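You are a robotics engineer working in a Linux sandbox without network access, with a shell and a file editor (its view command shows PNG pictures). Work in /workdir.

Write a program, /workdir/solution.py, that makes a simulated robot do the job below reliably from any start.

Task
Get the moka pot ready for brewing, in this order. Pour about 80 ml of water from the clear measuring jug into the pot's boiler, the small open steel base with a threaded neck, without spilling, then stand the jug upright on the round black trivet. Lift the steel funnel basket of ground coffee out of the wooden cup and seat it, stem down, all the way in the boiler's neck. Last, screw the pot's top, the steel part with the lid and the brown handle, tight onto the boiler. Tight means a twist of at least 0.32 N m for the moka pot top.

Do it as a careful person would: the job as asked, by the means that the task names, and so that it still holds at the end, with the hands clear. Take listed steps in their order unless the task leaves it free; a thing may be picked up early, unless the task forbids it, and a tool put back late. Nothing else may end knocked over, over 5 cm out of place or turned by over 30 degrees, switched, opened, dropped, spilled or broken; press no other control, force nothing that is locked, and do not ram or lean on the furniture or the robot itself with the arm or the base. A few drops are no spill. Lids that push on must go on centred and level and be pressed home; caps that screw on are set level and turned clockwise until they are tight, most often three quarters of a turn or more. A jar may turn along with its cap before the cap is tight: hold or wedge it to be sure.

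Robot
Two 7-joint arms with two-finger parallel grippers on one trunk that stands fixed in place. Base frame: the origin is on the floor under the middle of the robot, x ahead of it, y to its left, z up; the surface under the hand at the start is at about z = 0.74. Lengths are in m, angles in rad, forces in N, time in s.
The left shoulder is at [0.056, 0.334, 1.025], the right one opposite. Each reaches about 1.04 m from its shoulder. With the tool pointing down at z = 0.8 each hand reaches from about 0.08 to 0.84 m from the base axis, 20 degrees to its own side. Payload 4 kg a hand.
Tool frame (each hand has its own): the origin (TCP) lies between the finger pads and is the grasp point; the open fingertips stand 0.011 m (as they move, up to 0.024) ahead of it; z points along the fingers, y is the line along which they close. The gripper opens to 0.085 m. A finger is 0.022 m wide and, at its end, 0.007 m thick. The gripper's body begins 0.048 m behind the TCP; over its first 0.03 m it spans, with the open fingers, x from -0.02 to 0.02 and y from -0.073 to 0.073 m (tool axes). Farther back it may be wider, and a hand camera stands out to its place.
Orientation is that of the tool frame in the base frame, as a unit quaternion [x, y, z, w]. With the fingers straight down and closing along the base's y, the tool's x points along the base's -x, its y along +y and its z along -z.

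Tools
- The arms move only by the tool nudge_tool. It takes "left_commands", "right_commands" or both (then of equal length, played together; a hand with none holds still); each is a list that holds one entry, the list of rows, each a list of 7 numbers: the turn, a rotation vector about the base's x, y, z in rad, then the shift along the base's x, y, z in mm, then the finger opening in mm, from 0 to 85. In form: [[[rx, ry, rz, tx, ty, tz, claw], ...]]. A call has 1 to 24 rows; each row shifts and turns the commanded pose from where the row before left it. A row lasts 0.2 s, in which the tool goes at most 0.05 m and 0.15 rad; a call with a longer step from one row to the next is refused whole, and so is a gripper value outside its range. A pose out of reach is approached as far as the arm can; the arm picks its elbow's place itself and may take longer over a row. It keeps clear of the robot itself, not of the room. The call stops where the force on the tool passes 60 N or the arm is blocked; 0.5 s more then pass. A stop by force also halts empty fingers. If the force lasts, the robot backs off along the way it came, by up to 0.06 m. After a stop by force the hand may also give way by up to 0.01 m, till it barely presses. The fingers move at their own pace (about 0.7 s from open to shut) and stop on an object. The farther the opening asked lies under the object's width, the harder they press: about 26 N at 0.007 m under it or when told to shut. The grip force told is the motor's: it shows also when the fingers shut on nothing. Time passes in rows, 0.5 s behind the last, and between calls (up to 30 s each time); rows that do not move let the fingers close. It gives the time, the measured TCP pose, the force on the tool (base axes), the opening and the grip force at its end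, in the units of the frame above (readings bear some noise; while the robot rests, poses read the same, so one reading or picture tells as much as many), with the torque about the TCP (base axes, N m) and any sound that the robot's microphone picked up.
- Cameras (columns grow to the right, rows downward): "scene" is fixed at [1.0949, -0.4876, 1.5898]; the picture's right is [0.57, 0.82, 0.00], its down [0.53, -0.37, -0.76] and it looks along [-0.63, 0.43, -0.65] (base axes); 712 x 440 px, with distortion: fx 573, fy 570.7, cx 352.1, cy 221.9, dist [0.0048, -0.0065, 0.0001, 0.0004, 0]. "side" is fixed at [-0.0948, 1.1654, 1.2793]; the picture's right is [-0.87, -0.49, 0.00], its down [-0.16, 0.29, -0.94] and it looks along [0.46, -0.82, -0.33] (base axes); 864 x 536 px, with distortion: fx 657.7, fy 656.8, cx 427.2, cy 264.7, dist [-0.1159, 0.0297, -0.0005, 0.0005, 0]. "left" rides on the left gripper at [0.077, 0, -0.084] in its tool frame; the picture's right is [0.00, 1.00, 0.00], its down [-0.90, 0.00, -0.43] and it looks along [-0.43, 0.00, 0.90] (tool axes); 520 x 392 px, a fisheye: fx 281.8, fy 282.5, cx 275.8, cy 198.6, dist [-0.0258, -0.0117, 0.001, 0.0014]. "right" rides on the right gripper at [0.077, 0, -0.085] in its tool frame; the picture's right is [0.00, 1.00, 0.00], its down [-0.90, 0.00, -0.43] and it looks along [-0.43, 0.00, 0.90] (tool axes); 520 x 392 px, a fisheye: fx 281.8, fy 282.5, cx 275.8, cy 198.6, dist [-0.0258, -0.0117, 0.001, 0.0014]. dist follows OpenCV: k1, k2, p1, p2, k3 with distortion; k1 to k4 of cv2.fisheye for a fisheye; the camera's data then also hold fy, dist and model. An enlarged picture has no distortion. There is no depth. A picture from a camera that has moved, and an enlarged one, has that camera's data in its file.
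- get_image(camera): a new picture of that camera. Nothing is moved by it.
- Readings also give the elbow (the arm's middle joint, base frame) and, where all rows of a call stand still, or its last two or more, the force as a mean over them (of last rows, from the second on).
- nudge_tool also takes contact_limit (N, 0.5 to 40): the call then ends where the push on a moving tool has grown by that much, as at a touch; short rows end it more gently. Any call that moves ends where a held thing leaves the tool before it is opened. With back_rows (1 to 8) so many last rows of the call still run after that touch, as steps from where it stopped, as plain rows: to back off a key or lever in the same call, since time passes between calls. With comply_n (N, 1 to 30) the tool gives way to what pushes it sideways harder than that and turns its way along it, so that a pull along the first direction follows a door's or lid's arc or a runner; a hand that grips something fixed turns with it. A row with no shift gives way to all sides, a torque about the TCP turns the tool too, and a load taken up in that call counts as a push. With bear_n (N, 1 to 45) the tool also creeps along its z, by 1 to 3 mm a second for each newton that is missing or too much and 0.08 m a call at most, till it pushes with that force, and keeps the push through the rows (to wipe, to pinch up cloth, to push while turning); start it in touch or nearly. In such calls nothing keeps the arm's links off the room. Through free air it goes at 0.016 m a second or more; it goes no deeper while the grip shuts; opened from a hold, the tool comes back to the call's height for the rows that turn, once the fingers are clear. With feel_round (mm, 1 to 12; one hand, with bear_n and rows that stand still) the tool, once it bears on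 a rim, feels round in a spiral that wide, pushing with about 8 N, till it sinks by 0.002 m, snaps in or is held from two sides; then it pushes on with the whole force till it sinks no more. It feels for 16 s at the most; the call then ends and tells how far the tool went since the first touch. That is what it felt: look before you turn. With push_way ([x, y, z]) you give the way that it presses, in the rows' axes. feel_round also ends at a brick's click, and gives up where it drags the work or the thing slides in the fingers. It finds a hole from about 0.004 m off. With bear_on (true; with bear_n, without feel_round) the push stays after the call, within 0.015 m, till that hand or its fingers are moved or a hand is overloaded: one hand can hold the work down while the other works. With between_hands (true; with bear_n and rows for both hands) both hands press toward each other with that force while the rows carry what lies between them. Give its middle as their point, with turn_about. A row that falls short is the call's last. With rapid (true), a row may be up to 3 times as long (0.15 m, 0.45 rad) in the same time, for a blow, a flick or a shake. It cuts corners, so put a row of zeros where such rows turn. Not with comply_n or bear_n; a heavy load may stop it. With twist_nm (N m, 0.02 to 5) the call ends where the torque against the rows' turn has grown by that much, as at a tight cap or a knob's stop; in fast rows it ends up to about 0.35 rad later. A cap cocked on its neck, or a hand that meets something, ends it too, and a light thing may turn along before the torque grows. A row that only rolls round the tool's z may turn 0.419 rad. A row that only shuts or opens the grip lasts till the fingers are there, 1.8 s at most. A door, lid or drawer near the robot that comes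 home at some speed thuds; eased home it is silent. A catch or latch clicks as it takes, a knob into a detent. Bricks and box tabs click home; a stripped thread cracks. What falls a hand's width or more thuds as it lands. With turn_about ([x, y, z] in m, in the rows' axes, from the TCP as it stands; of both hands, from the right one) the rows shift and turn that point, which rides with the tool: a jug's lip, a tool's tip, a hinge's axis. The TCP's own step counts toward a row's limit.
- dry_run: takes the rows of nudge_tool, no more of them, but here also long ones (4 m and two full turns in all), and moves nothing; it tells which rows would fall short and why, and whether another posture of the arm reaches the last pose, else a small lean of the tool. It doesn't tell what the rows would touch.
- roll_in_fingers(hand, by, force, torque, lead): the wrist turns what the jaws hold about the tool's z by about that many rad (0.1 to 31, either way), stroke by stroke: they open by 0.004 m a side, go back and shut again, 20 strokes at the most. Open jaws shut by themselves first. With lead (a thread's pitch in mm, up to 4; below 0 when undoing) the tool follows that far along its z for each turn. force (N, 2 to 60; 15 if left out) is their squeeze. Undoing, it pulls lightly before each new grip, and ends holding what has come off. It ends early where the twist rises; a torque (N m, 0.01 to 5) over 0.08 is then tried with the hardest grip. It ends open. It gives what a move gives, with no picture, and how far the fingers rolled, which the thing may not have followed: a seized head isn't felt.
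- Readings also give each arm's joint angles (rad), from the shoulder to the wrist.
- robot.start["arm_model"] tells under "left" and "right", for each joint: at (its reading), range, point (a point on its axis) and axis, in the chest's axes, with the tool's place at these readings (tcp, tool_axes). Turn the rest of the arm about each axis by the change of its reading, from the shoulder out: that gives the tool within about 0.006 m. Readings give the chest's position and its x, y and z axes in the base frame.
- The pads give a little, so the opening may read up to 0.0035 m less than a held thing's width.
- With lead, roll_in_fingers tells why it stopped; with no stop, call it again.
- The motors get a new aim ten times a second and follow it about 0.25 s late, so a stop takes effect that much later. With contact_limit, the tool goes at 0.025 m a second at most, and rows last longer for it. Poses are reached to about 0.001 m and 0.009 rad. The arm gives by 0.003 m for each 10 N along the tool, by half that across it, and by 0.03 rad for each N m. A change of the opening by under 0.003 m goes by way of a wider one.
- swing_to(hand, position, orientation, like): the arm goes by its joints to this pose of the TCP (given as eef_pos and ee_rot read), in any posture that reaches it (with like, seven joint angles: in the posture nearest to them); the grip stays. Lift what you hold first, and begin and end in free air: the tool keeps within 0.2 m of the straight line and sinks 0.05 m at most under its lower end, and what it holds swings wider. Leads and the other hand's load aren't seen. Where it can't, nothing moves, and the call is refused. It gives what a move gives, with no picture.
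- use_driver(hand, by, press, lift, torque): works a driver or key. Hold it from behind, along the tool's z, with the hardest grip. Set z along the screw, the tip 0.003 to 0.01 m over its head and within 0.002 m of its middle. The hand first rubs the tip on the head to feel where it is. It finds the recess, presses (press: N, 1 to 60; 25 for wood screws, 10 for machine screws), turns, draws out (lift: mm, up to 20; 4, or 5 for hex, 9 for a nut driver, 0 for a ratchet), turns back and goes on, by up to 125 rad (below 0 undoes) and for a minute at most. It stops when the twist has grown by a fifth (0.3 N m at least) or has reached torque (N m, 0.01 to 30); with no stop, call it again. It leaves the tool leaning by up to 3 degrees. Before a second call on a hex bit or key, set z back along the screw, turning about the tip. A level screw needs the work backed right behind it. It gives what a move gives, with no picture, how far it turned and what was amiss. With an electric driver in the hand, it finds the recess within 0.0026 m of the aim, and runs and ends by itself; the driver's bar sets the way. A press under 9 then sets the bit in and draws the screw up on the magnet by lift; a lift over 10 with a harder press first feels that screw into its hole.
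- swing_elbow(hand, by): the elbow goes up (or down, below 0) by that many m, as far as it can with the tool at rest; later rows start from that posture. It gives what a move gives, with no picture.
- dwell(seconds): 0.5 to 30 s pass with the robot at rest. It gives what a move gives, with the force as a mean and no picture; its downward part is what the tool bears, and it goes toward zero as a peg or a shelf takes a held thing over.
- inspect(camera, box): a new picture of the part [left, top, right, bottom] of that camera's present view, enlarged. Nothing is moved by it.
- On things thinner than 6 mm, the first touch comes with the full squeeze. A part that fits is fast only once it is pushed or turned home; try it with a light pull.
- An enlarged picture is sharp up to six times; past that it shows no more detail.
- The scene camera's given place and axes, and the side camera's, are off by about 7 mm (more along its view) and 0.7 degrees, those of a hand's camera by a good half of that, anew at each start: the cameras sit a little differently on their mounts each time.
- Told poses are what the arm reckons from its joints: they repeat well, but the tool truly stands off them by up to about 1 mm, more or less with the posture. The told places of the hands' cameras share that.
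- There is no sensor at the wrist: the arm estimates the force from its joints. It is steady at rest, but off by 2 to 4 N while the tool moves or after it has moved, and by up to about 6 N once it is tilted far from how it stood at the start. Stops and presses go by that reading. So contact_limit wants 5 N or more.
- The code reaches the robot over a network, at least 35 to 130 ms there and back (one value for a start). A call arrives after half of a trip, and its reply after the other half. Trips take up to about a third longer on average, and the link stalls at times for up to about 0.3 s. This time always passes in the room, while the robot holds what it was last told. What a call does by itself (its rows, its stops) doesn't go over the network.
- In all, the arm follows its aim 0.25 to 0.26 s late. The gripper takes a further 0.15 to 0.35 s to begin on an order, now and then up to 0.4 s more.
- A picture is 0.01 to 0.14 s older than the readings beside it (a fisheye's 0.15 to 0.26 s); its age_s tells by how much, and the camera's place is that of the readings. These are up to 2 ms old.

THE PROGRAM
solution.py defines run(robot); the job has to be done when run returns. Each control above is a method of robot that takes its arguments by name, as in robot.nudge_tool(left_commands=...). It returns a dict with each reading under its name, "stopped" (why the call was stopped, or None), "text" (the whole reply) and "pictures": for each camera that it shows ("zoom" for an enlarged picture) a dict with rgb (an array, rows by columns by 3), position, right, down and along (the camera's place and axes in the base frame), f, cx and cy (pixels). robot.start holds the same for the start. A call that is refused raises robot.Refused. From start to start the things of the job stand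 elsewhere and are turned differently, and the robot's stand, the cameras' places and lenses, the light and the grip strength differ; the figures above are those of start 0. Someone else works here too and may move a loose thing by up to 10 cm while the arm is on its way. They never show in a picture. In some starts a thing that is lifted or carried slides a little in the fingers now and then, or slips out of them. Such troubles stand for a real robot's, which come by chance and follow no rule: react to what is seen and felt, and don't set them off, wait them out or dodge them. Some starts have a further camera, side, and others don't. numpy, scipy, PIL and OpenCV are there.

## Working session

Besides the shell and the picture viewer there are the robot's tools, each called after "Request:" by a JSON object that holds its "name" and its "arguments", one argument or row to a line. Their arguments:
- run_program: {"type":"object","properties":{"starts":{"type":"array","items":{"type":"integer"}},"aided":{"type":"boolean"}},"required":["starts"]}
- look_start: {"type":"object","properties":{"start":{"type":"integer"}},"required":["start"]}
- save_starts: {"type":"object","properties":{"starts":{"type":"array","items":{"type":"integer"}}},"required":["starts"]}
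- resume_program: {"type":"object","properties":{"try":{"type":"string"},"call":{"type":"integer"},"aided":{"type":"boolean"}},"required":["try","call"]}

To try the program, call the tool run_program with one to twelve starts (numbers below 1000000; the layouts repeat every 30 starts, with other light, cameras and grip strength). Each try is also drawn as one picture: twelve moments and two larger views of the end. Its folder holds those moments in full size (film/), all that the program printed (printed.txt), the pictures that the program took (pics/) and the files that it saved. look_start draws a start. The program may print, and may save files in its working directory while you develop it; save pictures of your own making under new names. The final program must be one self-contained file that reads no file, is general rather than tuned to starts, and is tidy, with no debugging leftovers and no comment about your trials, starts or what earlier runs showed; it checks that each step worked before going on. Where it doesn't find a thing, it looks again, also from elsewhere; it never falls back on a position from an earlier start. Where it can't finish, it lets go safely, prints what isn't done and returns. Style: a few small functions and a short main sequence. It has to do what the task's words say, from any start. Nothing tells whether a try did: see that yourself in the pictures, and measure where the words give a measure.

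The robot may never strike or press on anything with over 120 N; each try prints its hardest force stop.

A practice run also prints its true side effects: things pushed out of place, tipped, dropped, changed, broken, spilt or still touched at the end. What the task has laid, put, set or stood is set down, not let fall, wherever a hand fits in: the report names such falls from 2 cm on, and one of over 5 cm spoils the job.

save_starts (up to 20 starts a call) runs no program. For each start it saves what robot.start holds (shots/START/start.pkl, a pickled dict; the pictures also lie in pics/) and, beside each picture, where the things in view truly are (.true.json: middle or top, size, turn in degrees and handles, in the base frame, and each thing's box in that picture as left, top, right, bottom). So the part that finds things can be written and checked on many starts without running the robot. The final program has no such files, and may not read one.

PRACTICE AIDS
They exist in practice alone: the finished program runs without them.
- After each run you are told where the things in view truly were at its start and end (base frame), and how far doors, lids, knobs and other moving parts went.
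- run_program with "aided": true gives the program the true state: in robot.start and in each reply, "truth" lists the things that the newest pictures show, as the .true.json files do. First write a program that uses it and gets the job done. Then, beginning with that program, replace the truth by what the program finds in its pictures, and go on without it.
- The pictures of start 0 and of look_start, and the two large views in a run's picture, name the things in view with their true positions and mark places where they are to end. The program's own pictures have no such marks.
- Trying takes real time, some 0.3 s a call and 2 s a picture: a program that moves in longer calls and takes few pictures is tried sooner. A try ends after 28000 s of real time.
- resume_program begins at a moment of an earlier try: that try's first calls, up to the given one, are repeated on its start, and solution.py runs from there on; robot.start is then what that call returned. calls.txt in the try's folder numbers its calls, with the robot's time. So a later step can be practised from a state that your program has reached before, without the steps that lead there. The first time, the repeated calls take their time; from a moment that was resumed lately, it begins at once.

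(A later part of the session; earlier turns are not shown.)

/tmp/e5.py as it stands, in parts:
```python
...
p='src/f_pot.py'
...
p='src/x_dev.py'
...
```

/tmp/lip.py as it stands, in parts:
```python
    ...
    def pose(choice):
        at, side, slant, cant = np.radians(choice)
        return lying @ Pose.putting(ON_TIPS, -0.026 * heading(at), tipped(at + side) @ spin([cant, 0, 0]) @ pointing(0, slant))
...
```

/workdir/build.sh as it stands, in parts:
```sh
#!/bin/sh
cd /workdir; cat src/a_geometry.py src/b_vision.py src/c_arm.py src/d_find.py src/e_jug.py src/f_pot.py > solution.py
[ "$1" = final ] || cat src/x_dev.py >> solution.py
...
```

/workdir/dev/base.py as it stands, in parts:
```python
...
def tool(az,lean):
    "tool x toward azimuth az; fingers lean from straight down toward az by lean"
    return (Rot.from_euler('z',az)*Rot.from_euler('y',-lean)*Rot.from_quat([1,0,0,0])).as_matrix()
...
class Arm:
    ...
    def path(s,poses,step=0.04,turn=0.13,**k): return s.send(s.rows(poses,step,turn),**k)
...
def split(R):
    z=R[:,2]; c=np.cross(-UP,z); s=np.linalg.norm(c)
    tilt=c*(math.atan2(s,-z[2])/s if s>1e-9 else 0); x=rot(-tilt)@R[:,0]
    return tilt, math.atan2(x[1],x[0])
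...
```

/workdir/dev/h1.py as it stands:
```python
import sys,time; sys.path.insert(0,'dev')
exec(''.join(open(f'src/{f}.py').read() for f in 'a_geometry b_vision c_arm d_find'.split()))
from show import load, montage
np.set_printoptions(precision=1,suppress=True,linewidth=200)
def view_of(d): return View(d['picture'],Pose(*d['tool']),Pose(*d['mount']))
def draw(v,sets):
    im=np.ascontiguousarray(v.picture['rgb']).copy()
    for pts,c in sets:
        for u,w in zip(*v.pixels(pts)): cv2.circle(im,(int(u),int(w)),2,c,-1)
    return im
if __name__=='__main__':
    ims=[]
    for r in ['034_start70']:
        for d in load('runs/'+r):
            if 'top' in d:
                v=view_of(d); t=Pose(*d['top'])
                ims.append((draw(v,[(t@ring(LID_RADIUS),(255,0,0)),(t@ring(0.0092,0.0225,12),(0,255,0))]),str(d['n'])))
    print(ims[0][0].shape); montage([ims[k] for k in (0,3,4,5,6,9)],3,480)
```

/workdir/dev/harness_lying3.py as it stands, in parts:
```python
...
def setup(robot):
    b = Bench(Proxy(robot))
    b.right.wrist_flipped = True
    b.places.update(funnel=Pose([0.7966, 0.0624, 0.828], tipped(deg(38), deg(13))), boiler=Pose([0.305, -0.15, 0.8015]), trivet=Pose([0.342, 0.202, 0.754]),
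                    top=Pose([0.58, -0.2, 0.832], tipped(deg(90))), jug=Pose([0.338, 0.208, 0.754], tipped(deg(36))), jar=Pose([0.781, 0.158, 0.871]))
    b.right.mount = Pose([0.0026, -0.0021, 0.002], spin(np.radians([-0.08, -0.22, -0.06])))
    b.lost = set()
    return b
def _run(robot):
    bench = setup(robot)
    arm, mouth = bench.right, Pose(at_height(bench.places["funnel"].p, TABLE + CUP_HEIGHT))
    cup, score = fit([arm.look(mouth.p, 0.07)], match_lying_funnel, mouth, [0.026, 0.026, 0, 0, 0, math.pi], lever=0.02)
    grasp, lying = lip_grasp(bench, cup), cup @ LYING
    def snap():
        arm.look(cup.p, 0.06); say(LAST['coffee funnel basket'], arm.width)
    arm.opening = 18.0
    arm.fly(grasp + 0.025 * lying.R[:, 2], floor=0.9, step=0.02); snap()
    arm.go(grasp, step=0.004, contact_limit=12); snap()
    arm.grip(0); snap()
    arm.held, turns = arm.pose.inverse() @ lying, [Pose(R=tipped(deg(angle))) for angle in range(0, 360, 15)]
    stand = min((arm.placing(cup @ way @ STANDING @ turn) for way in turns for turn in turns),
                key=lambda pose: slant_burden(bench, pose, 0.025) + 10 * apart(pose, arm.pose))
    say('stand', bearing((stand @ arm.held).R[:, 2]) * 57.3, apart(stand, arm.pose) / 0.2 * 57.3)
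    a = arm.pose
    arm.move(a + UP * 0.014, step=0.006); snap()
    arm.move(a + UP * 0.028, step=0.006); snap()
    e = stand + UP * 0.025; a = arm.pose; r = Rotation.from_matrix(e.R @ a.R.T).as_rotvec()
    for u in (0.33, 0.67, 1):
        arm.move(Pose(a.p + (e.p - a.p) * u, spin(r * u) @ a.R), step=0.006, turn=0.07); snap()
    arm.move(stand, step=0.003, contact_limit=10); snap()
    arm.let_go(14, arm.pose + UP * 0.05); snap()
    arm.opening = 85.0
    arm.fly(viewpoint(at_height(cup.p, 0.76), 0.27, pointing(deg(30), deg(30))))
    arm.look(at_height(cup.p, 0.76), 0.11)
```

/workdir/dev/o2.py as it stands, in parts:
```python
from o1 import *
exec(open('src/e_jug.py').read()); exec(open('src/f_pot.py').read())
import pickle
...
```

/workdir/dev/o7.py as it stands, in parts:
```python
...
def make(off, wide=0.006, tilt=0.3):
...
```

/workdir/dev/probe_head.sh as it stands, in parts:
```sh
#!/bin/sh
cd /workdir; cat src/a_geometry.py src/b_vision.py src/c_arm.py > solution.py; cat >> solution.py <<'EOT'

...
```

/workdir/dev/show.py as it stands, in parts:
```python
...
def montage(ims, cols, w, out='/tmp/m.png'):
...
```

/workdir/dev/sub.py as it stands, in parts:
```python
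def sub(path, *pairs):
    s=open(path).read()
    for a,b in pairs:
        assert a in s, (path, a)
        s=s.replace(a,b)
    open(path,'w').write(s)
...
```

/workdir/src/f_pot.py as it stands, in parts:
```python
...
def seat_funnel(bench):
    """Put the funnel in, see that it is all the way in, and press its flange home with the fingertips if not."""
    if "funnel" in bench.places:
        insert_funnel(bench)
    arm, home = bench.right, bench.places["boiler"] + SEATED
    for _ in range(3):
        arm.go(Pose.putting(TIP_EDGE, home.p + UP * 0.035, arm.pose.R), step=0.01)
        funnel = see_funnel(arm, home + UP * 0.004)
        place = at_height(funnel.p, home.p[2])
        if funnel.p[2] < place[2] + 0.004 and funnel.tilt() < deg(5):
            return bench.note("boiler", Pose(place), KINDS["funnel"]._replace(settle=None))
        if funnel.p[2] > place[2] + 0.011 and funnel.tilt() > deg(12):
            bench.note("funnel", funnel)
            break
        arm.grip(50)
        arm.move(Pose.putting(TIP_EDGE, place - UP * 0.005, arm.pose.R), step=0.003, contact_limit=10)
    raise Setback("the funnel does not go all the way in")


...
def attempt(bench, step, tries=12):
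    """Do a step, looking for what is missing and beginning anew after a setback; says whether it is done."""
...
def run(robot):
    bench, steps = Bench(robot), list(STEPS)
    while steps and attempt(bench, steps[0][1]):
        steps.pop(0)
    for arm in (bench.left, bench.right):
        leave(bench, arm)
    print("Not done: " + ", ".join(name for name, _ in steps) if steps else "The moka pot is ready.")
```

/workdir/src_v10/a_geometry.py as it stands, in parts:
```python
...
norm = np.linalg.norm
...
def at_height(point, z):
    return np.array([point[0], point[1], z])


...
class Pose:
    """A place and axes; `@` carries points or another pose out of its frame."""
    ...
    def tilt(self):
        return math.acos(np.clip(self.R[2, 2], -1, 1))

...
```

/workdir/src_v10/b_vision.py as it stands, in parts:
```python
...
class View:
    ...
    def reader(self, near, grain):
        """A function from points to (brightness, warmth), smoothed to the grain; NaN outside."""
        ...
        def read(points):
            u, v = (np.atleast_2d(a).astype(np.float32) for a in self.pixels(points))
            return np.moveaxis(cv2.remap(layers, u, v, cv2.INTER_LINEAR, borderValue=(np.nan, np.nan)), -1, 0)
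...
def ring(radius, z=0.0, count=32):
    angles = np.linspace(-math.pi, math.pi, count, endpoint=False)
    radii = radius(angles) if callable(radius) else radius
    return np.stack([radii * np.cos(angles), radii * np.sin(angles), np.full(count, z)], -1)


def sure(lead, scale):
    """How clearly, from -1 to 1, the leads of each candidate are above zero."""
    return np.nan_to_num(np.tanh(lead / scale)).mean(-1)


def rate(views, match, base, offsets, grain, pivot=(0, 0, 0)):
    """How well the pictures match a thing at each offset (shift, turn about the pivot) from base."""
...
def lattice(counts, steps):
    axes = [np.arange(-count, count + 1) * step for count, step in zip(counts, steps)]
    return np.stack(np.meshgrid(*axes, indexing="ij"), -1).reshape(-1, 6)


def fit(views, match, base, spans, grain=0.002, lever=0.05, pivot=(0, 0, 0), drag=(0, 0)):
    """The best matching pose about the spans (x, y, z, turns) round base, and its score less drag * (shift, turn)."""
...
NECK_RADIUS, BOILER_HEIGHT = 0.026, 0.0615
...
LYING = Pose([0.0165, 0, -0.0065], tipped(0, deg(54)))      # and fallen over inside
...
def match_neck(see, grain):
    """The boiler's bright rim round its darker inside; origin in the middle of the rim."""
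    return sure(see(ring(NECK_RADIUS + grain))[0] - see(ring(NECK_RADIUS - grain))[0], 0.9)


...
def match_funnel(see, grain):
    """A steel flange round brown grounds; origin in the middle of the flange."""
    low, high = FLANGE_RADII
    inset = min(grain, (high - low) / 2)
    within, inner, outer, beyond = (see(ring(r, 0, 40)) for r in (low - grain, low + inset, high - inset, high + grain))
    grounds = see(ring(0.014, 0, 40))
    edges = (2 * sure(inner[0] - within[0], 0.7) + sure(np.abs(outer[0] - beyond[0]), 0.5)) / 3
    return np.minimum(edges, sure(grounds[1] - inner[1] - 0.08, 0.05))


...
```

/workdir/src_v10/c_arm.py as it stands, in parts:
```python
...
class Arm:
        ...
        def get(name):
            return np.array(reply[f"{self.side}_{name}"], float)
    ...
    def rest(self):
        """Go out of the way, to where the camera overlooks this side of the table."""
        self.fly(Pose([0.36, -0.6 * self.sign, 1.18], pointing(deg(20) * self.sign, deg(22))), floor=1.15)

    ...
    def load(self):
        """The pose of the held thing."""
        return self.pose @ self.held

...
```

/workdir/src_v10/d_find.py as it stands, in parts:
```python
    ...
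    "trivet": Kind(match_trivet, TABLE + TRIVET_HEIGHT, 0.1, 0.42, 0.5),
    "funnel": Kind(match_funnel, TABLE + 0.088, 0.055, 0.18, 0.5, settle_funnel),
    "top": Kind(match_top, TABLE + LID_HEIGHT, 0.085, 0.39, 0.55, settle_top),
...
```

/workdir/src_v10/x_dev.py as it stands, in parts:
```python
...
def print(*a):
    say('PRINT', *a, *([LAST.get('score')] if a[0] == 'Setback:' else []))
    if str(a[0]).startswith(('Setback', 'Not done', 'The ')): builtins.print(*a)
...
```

View /tmp/m.png

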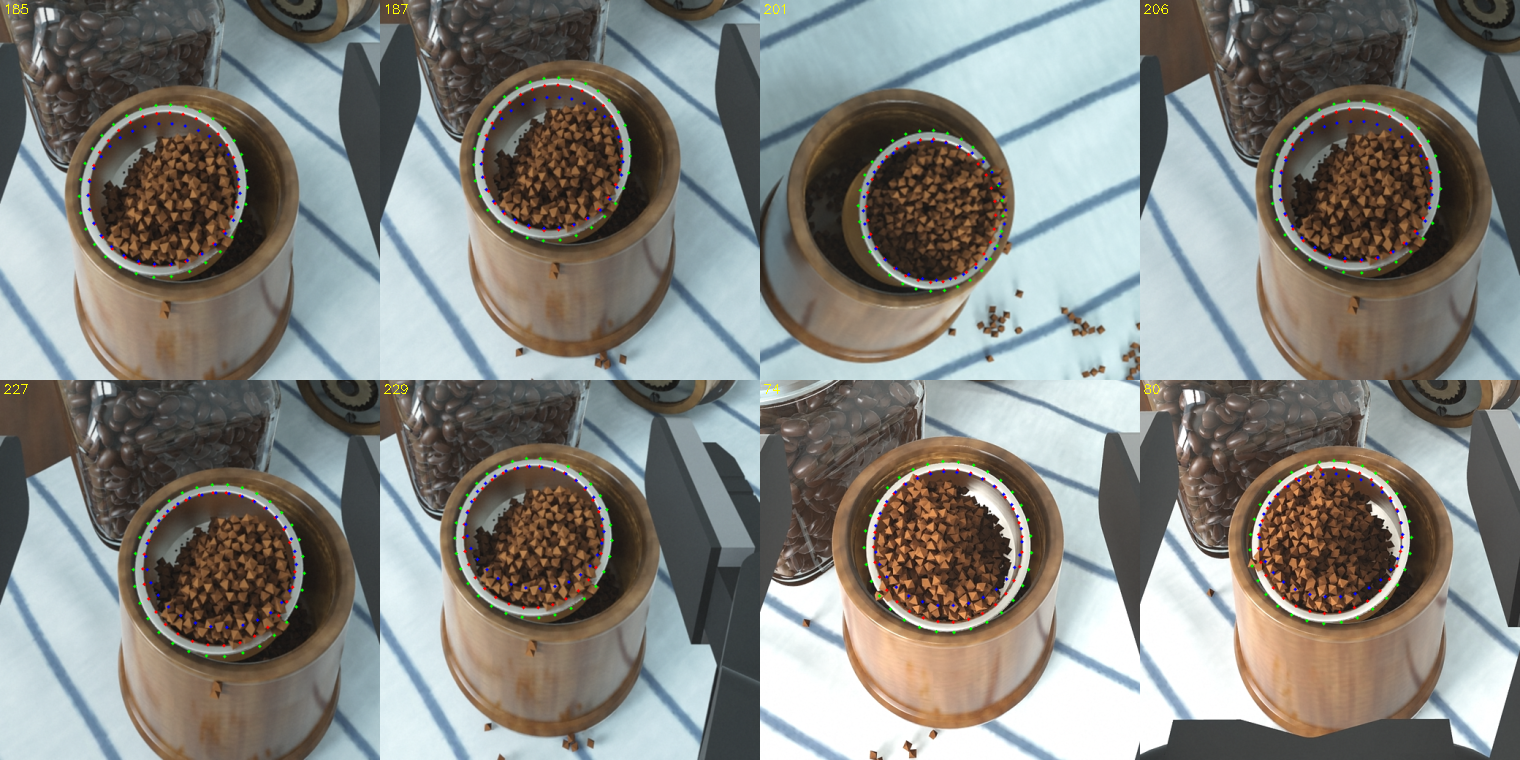

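```bash
cd /workdir && cat > dev/o8.py <<'EOF'
from o7 import *
from multiprocessing import Pool
OFF=(0,0.6)
def one(run):
    out=[]
    try: D=load(run)
    except Exception as e: return out
    for d in D:
        t=d['truth'].get('coffee funnel basket'); tag=d['tag']
        if 'see_held_funnel' in tag and t:
            v=view_of(d); base=v.tool@Pose(*d['held']); r=[]
            for off in OFF:
                m=make(off)[0]
                rough,_=fit([v],m,base,[0.006,0.006,0.006,0.3,0.3,0],0.003,0.02,drag=(0,0.3))
                s,sc=fit([v],m,rough,[0.002,0.002,0.002,0.1,0.1,0],0.001,0.02)
                r.append((sc,math.degrees(s.tilt())-t['tilt'],*((s@[0,0,-0.029]-t['centre'])*1000)))
            out.append(('held',run,d['n'],r))
        elif tag[-1]=='survey' or (tag[-1]=='look' and 'survey' in tag):
            v=view_of(d); eye=v.pose.p; r=[]
            f=[x['truth']['coffee funnel basket'] for x in D if 'coffee funnel basket' in x['truth']]
            if not f: continue
            true=np.array(f[0]['centre'])+[0.005,0.003,0.028]
            offs=lattice(np.r_[np.array([0.24,0.4])/0.004,np.zeros(4)].round(),[0.004]*6); base=Pose([eye[0]+0.13,eye[1],0.828])
            near=norm((base@offs[:,:3]-true)[:,:2],axis=1)<0.025
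            for off in OFF:
                sc=rate([v],make(off)[0],base,offs,0.003)
                r.append((sc[near].max() if near.any() else np.nan,sc[~near].max()))
            out.append(('wide',run,d['n'],r))
        elif tag[-1]=='confirm':
            v=view_of(d); r=[]
            ray=v.pose.R@np.array([(v.layers.shape[1]/2-v.picture['cx'])/v.picture['f'],(v.layers.shape[0]/2-v.picture['cy'])/v.picture['f'],1])
            place=v.pose.p+ray*(0.828-v.pose.p[2])/ray[2]
            for off in OFF: r.append(make(off)[1](v,place)[1])
            isf=bool(t) and norm((place-t['centre'])[:2])<0.05
            out.append(('lying' if isf and t['tilt']>40 else 'funnel' if isf else 'other',run,d['n'],r))
    return out
if __name__=='__main__':
    runs=sorted(glob.glob('runs/061_*')+glob.glob('runs/062_*')+glob.glob('runs/065_*'))
    res=sum(Pool(4).map(one,runs),[])
    np.set_printoptions(precision=2,suppress=True)
    H=np.array([r[3] for r in res if r[0]=='held']); print('held',len(H))
    for k in range(2): print('  min score',H[:,k,0].min().round(2),'rms',np.sqrt((H[:,k,1:]**2).mean(0)),'max',np.abs(H[:,k,1:]).max(0))
    W=np.array([r[3] for r in res if r[0]=='wide']); print('wide',len(W))
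    for k in range(2):
        ok=~np.isnan(W[:,k,0]); print('  true',np.percentile(W[ok,k,0],[0,25,50,100]),'false',np.percentile(W[:,k,1],[0,50,90,100]),'true wins',(W[ok,k,0]>W[ok,k,1]).sum(),ok.sum())
    for kind in ('funnel','lying','other'):
        A=np.array([r[3] for r in res if r[0]==kind]); print(kind,len(A),np.percentile(A,[0,10,50,90,100],axis=0).T)
    print([(r[1][-7:],r[2],np.round(r[3],2).tolist()) for r in res if r[0]=='other' and r[3][1]>0.42][:30])
    print([(r[1][-7:],r[2],np.round(r[3],2).tolist()) for r in res if r[0]=='lying'])
EOF
time python dev/o8.py
```

```text
held 112
  min score 0.66 rms [0.85 0.72 1.35 1.35] max [3.74 2.2  3.55 2.8 ]
  min score 0.76 rms [1.03 0.66 1.46 1.41] max [5.02 1.78 4.86 2.8 ]
wide 92
  true [-0.03  0.07  0.51  0.66] false [-0.11  0.08  0.18  0.21] true wins 23 35
  true [0.   0.28 0.51 0.66] false [0.19 0.26 0.3  0.34] true wins 24 35
funnel 84 [[0.05 0.09 0.86 0.9  0.93]
 [0.1  0.16 0.87 0.9  0.94]]
lying 6 [[0.13 0.13 0.4  0.47 0.47]
 [0.5  0.5  0.51 0.52 0.53]]
other 370 [[-0.9  -0.51 -0.13  0.1   0.27]
 [-0.3   0.04  0.12  0.22  0.38]]
[]
[('art1033', 26, [0.14, 0.53]), ('art1033', 28, [0.4, 0.5]), ('art1033', 38, [0.13, 0.51]), ('art1033', 40, [0.46, 0.52]), ('art1033', 56, [0.4, 0.5]), ('art1033', 58, [0.47, 0.52])]
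real	2m21.033s
user	4m5.535s
sys	0m33.003s
```

```bash
cd /workdir && grep -h "confirm . funnel True" runs/06[1-3]_*/log.txt | sed 's/.*True \[//; s/\].*//' | awk -F, '{print $NF}' | sort -n | head -5 | tr '\n' ' '; echo; echo boiler-with-funnel; for d in runs/06[1-3]_*; do sed -n '/seated?/,$p' $d/log.txt | grep "confirm . boiler"; done | sed 's/.*\(True\|False\) \[/\1 /; s/\].*//' | awk -F'[ ,]' '{print $NF, $1}' | sort -n | head -6 | tr '\n' ' '; echo; grep -l LYING runs/*/log.txt; cat > dev/o9.py <<'EOF'
from o7 import *
import subprocess
from multiprocessing import Pool
OFF=(0,0.3,0.45,0.6)
def one(run):
    out=[]
    for d in load(run):
        t=d['truth'].get('coffee funnel basket')
        if d['tag'][-1] in('confirm','stand_funnel_up') and t and t['centre'][0]>0.7:
            v=view_of(d)
            ray=v.pose.R@np.array([(v.layers.shape[1]/2-v.picture['cx'])/v.picture['f'],(v.layers.shape[0]/2-v.picture['cy'])/v.picture['f'],1])
            place=v.pose.p+ray*(0.828-v.pose.p[2])/ray[2]
            if norm((place-t['centre'])[:2])<0.03 and (t['tilt']>40 or d['n']>150 or run[5:8] in('065',)):
                out.append((t['tilt']>40,run[5:],d['n'],[round(make(o)[1](v,at_height(t['centre'],0.828) if t['tilt']<40 else place)[1],2) for o in OFF]))
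    return out
if __name__=='__main__':
    runs=[l.rsplit('/',1)[0] for l in subprocess.getoutput('grep -l LYING runs/*/log.txt').split()]
    res=sum(Pool(4).map(one,runs),[])
    for k in (True,False):
        A=np.array([r[3] for r in res if r[0]==k]); print('lying' if k else 'standing',len(A),np.percentile(A,[0,10,50,90,100],axis=0).T.round(2).tolist())
EOF
time python dev/o9.py
```

```text
 0.81  0.81  0.82  0.83  0.84 
boiler-with-funnel
0.64 True 0.69 True 0.71 True 0.72 True 0.73 True 0.73 True 
runs/048_start32/log.txt
runs/050_start311/log.txt
runs/051_start311/log.txt
runs/065_start1033/log.txt
runs/068_start1038/log.txt
runs/069_start1038/log.txt
lying 19 [[0.1, 0.11, 0.16, 0.42, 0.46], [0.15, 0.16, 0.4, 0.47, 0.5], [0.17, 0.19, 0.44, 0.51, 0.53], [0.17, 0.18, 0.43, 0.52, 0.53]]
standing 46 [[0.28, 0.3, 0.42, 0.71, 0.89], [0.38, 0.74, 0.8, 0.83, 0.89], [0.63, 0.74, 0.86, 0.87, 0.89], [0.63, 0.74, 0.86, 0.87, 0.89]]
real	0m26.096s
user	0m33.614s
sys	0m0.403s
```

```bash
cd /workdir && echo after-pour; for d in runs/06[1-3]_* runs/05[5-9]_*; do sed -n '/holds about/,/seated?/p' $d/log.txt | grep "confirm . boiler"; done | sed 's/.*\(True\|False\) \[/\1 /; s/\].*//' | awk -F'[ ,]' '{print $NF, $1}' | sort -n | awk '{a[NR]=$0} END {for(i=1;i<=12;i++) printf "%s; ", a[i]; print "n",NR, a[int(NR/2)]}'; echo false-boilers; grep -h "confirm . boiler False" runs/06[1-3]_*/log.txt runs/05[5-9]_*/log.txt | sed 's/.*False \[//; s/\].*//' | awk -F, '{print $NF}' | sort -n | tail -12 | tr '\n' ' '; echo; echo true-boilers; grep -h "confirm . boiler True" runs/06[1-3]_*/log.txt | sed 's/.*True \[//; s/\].*//' | awk -F, '{print $NF}' | sort -n | head -12 | tr '\n' ' '
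python - <<'EOF'
import sys; sys.path.insert(0,'dev')
from sub import sub
sub('src/b_vision.py',
 ('''    """A steel flange round brown grounds; origin in the middle of the flange."""''','''    """A steel flange round mostly brown grounds; origin in the middle of the flange."""'''),
 ("    return np.minimum(edges, sure(grounds[1] - inner[1] - 0.08, 0.05))","    return np.minimum(edges, 0.5 + sure(grounds[1] - inner[1] - 0.08, 0.05))"))
sub('src/d_find.py',("0.055, 0.18, 0.5, settle_funnel","0.055, 0.3, 0.6, settle_funnel"))
sub('src/f_pot.py',('KINDS["funnel"]._replace(settle=None)','KINDS["funnel"]._replace(enough=0.5, settle=None)'))
EOF
python - <<'EOF'
s=open('/workdir/dev/harness_lying3.py').read()
s=s[:s.index('def _run(robot):')]+'''def _run(robot):
    b = setup(robot)
    attempt(b, seat_funnel)
    attempt(b, screw_top)
    b.right.rest()
'''
open('/workdir/dev/harness_lying4.py','w').write(s)
EOF
dev/with.sh < dev/harness_lying4.py
```

```text
after-pour
0.22 False; 0.43 False; 0.44 False; 0.47 True; 0.47 True; 0.48 True; 0.49 True; 0.49 True; 0.49 True; 0.49 True; 0.49 True; 0.5 True; n 45 0.51 True
false-boilers
0.34 0.34 0.35 0.35 0.35 0.36 0.36 0.37 0.39 0.42 0.43 0.44 
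true-boilers
0.47 0.47 0.47 0.48 0.49 0.49 0.49 0.49 0.49 0.5 0.5 0.5 
```

Request:
{"name": "resume_program", "arguments": {
  "try": "066_start1038",
  "call": 167,
  "aided": true
}}

```text
start 1038: the program ran to its end; ended at 472 s after 109 calls; force stops 0; side effects: none; picture: runs/070_start1038/film.png
truly, at the start (base frame, m): measuring jug middle [0.326, -0.367, 0.812], turned 77.0 degrees; moka boiler middle [0.308, -0.15, 0.771], turned 5.0 degrees; trivet top [0.342, 0.202, 0.754], turned -112.0 degrees; coffee funnel basket middle [0.792, 0.054, 0.8], turned -33.0 degrees; moka boiler neck top [0.305, -0.15, 0.746], turned 132.0 degrees; moka pot lid middle [0.58, -0.2, 0.836], turned to -0.0 degrees (shut 0.0, open 112.0); trivet middle [0.342, 0.202, 0.747], turned -112.0 degrees; moka pot top middle [0.58, -0.181, 0.787], turned -90.0 degrees; jar lid middle [0.781, 0.158, 0.863], turned 8.0 degrees; steel measuring spoon middle [0.587, -0.383, 0.743], turned 75.0 degrees; coffee bean jar middle [0.781, 0.158, 0.805], turned 8.0 degrees; wooden grounds cup middle [0.787, 0.051, 0.778], turned -70.0 degrees
truly, at the end (base frame, m): measuring jug middle [0.325, 0.199, 0.827], turned -144.0 degrees; moka boiler middle [0.315, -0.146, 0.771], turned -64.0 degrees; trivet top [0.342, 0.202, 0.754], turned -112.0 degrees; coffee funnel basket middle [0.313, -0.143, 0.775], turned -10.0 degrees; moka boiler neck top [0.313, -0.143, 0.746], turned 62.0 degrees
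truly, parts that move: moka pot lid turns from 0 (shut) to 112 (open) degrees: -0 at the start, -0 to -0 on the way, -0 at the end; mill crank turns from 0 (shut) to 360 (open) degrees: -0 at the start, -0 to -0 on the way, -0 at the end; frother switch slides from 0 (shut) to 8 (open) mm: 0 at the start, 0 to 0 on the way, 0 at the end
Setback: lost sight of the funnel
```

```bash
cd /workdir && grep -v "\] fly\|twist\|spent" runs/070_start1038/log.txt | cut -c1-150 | head -32; for d in runs/06[1-3]_* runs/05[5-9]_*; do sed -n '/holds about/,/seated?/p' $d/log.txt | grep "confirm . boiler False" | sed "s|^|$d |"; done | cut -c1-140; cat > dev/p1.py <<'EOF'
from h1 import *
import glob,re,pickle
from multiprocessing import Pool
def one(run):
    L=open(run+'/log.txt').read(); out=[]
    pour=re.search(r'\[(\d+)\] PRINT The boiler holds',L); seat=re.search(r'\[(\d+)\] seated',L)
    pour=int(pour[1]) if pour else (0 if run[5:8] in('068','065','070') else 10**6); seat=int(seat[1]) if seat else 10**6
    D={d['n']:d for d in load(run)}
    true=None
    rows=[(int(m[1]),m[2],m[3],np.array(m[4].split(),float)) for m in re.finditer(r'\[(\d+)\] confirm (.) boiler (True|False) .*\[([-\d. ]+)\]\n',L)]
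    T=[r[3] for r in rows if r[2]=='True']
    if not T: return out
    for n,side,ok,xy in rows:
        if n in D and n<seat:
            d=D[n]; out.append(dict(run=run[5:],n=n,side=side,ok=ok=='True',xy=xy,real=norm(xy-T[0])<0.02,wet=n>pour,d={k:d[k] for k in('picture','tool','mount','tag')}))
    return out
if __name__=='__main__':
    runs=sorted(glob.glob('runs/06[12358]_*')+glob.glob('runs/05[5-9]_*')+glob.glob('runs/070_*'))
    res=sum(Pool(4).map(one,runs),[]); pickle.dump(res,open('/tmp/boilers.pkl','wb')); print(len(res))
    ims=[]; rows=[]
    for r in res:
        if r['real'] and r['wet']:
            v=view_of(r['d']); p,s=fit([v],match_boiler,Pose([*r['xy'],0.8015]),[0.02,0.02,0,0,0,0]); rows.append((s,r,v,p))
    rows.sort(key=lambda x:x[0])
    for s,r,v,p in [x for x in rows if x[1]['run'][:3]!='068'][:8]+[x for x in rows if x[1]['run'][:3]=='068'][::5][:4]:
        read=v.reader(p.p,0.0006); see=lambda q: read(p@q)
        inside, shoulder = see(ring(0.014, 0, 12)), see(ring(0.032, -0.016, 12)); table = see(ring(0.06, -BOILER_HEIGHT, 12))
        print(r['run'],r['n'],round(s,2),[round(float(x[0]),2) for x in (match_neck(see,0.0006),sure(table[1] - inside[1], 0.06),sure(shoulder[0] - inside[0], 0.5),sure(table[0] - inside[0] + 0.2, 0.3))])
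        ims.append((draw(v,[(p@ring(NECK_RADIUS),(255,0,0)),(p@ring(0.032,-0.016,12),(0,255,0)),(p@ring(0.06,-BOILER_HEIGHT,12),(0,0,255))]),f"{r['run']} {s:.2f}"))
    montage(ims,6,260)
EOF
python dev/p1.py
```

```text
[4] confirm r funnel False [0.19, 0.19, 0.2] err [2.6 1.4 7. ]  [0.797 0.062]
[6] confirm r funnel False [0.36, 0.4, 0.53] err [-13.4 -34.6   7. ]  [0.781 0.026]
[7] LYING [0.62] [0.7898 0.0509 0.816 ] -107 way 17 lean 68
[13] MOVED coffee funnel basket [0.789, 0.059, 0.794] -22.0 [0.786, 0.047, 0.824] 34.0 12
[14] MOVED coffee funnel basket [0.786, 0.047, 0.824] 34.0 [0.785, 0.047, 0.8] 34.0 11
[16] PRINT Setback: lost sight of the funnel [0.62]
[24] confirm r funnel True [0.52, 0.83, 0.89] err [ -6.4 -10.2  -0. ] -1 [0.783 0.039]
[26] confirm r jar True [0.92] err [ 1.3 -4.5  0. ] 0 [0.782 0.154]
[29] sure funnel 0.89 [0.1 0.9 0.2]
[33] funnel in hand 0.8 [-3.2  0.9 15.3] [ 0.894 -0.028 -0.447] tilt 15.0 true 14 err [ 1.7  0.7 -1.3]
[36] carry r [ 0.911 -0.25 ] [ 0.325 -0.267  0.886] strain 0.79 [-0.6  0.8  0.   2.1  2.4 -1.3 -0.2] [-0.4  0.8  0.2  2.1  2.4 -1.4 -0.1] t 349.8
[37] confirm r boiler True [0.55] err [ 1.9 -2.6  0. ] 0 [ 0.307 -0.153]
[38] funnel in hand 0.81 [-3.5  0.2 15.4] [ 0.902 -0.055 -0.428] tilt 2.0 true 2 err [ 1.4 -0.9 -2.4]
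[40]   at [ 0.6 -0.8 42.4] [ 1.  2. -1.] [ 0.19 -0.44  0.21] 0.0547
[41] funnel in hand 0.79 [-3.4  0.5 15.4] [ 0.897 -0.037 -0.441] tilt 1.1 true 0 err [ 1.3 -0.  -2. ]
[45] funnel in hand 0.81 [-3.2  0.8 15.6] [ 0.899 -0.022 -0.437] tilt 12.3 true 13 err [ 0.6 -0.1 -1.9]
[47]   at [-0.3  4.6 11.7] [ 1.  2. -1.] [ 0.08 -0.4   0.3 ] 0.0547
[48] funnel in hand 0.79 [-3.7  0.7 15.3] [ 0.891 -0.009 -0.454] tilt 1.6 true 2 err [ 0.1  0.1 -3.2]
[48] SINK aim [ 1.6 -0.3] is [ 2.5 -0.2 11.3] tilt [-1.4 -0.7]
[52] seated? 0.8 [ 1.1  0.  -5.1] 1.7 [0.306, -0.148, 0.775] 0
[52] ==== step True clock 368.3 wall 290
[57] confirm r top True [0.85, 0.61] err [-0.1 -0.4 -0. ] 94 [ 0.58 -0.2 ]
[60] sure top 0.82 [0.3 0.5 0. ]
[64] top in hand same 0.58 [  1.5   0.6 -14.9] in-hand tilt 0.2 w 0.0802 true tilt 1 err [ 0.5  0.2 -0.5]
[66] carry r [0.839 0.   ] [ 0.41  -0.189  0.839] strain 0.44 [ 0.4  0.5  0.   2.  -0.   0.7  1.4] [ 0.3  0.5 -0.1  2.   0.1  0.6  1.3] t 394.0
[67] confirm r boiler True [0.82] err [ 0.7 -0.   2. ] 0 [ 0.306 -0.148]
[68] top in hand same 0.65 [  1.5   0.6 -14.5] in-hand tilt 0.8 w 0.0802 true tilt 0 err [-0.2 -0.2  0.1]
[70] top in hand same 0.61 [  1.3   0.6 -14.5] in-hand tilt 0.6 w 0.0802 true tilt 1 err [-0.1 -0.4 -0.2]
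[71]   ! STOPPED right nudge_tool stopped in row 13 (right hand): touch
[71]   at [ 0.3 -0.4 82.1] [ 1. -2. -2.] [ 0.36  0.16 -0.03] 0.0802
[72]   at [ 0.3 -0.3 82. ] [ 1. -5. 10.] [0.29 0.26 0.06] 0.0802
[73] top in hand same 0.62 [  1.6   0.6 -14.5] in-hand tilt 0.6 w 0.0802 true tilt 0 err [ 0.  -0.5 -0.5]
runs/057_start32 [145] confirm r boiler False [0.43] err [-0.4  2.   0. ]  [0.536 0.127]
runs/057_start32 [147] confirm r boiler False [0.44] err [-0.4  2.   0. ]  [0.536 0.127]
runs/057_start32 [148] confirm r boiler False [0.22] err [ 107.6 -122.     0. ]  [0.644 0.003]
363
057_start32 145 0.43 [0.66, 0.02, 0.25, 0.35]
057_start32 147 0.44 [0.66, 0.02, 0.25, 0.35]
062_start409 159 0.47 [0.71, 0.13, 0.31, 0.27]
063_start417 159 0.47 [0.69, 0.15, 0.3, 0.31]
061_start329 170 0.48 [0.59, 0.18, 0.43, 0.5]
061_start321 175 0.49 [0.67, 0.08, 0.41, 0.43]
063_start422 149 0.49 [0.76, 0.02, 0.32, 0.34]
061_start320 178 0.49 [0.71, 0.06, 0.37, 0.38]
068_start1038 56 0.34 [0.08, 0.74, 0.48, 0.57]
068_start1038 123 0.36 [0.1, 0.91, 0.46, 0.51]
068_start1038 136 0.47 [0.54, 0.72, 0.35, 0.16]
```

View /tmp/m.png

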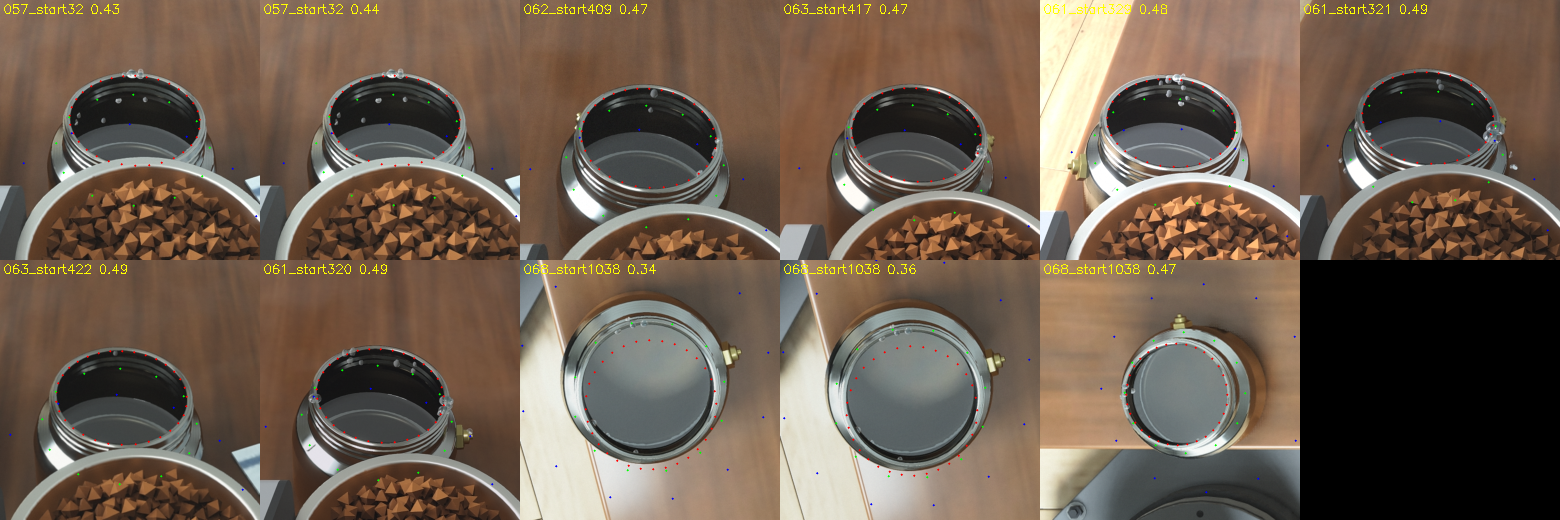

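```bash
cd /workdir && ls && cat build.sh && ls src && wc -l src/* solution_final_v2.py && diff <(./build.sh final >/dev/null 2>&1; cat solution.py) solution_final_v2.py
```

```text
__pycache__
build.sh
dev
pics
runs
shots
solution.py
solution_final_v1.py
solution_final_v2.py
src
src_v1
src_v10
src_v2
src_v3
src_v4
src_v5
src_v6
src_v7
src_v8
src_v9
start0
#!/bin/sh
cd /workdir; cat src/a_geometry.py src/b_vision.py src/c_arm.py src/d_find.py src/e_jug.py src/f_pot.py > solution.py
[ "$1" = final ] || cat src/x_dev.py >> solution.py
python -m pyflakes solution.py 2>/dev/null; python -m py_compile solution.py
a_geometry.py
b_vision.py
c_arm.py
d_find.py
e_jug.py
f_pot.py
x_dev.py
    84 src/a_geometry.py
   222 src/b_vision.py
   231 src/c_arm.py
   171 src/d_find.py
   259 src/e_jug.py
   431 src/f_pot.py
    97 src/x_dev.py
  1398 solution_final_v2.py
  2893 total
264c264
<     """A steel flange round mostly brown grounds; origin in the middle of the flange."""
---
>     """A steel flange round brown grounds; origin in the middle of the flange."""
270c270
<     return np.minimum(edges, 0.5 + sure(grounds[1] - inner[1] - 0.08, 0.05))
---
>     return np.minimum(edges, sure(grounds[1] - inner[1] - 0.08, 0.05))
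564c564
<     "funnel": Kind(match_funnel, TABLE + 0.088, 0.055, 0.3, 0.6, settle_funnel),
---
>     "funnel": Kind(match_funnel, TABLE + 0.088, 0.055, 0.18, 0.5, settle_funnel),
1153c1153
<             return bench.note("boiler", Pose(place), KINDS["funnel"]._replace(enough=0.5, settle=None))
---
>             return bench.note("boiler", Pose(place), KINDS["funnel"]._replace(settle=None))
```

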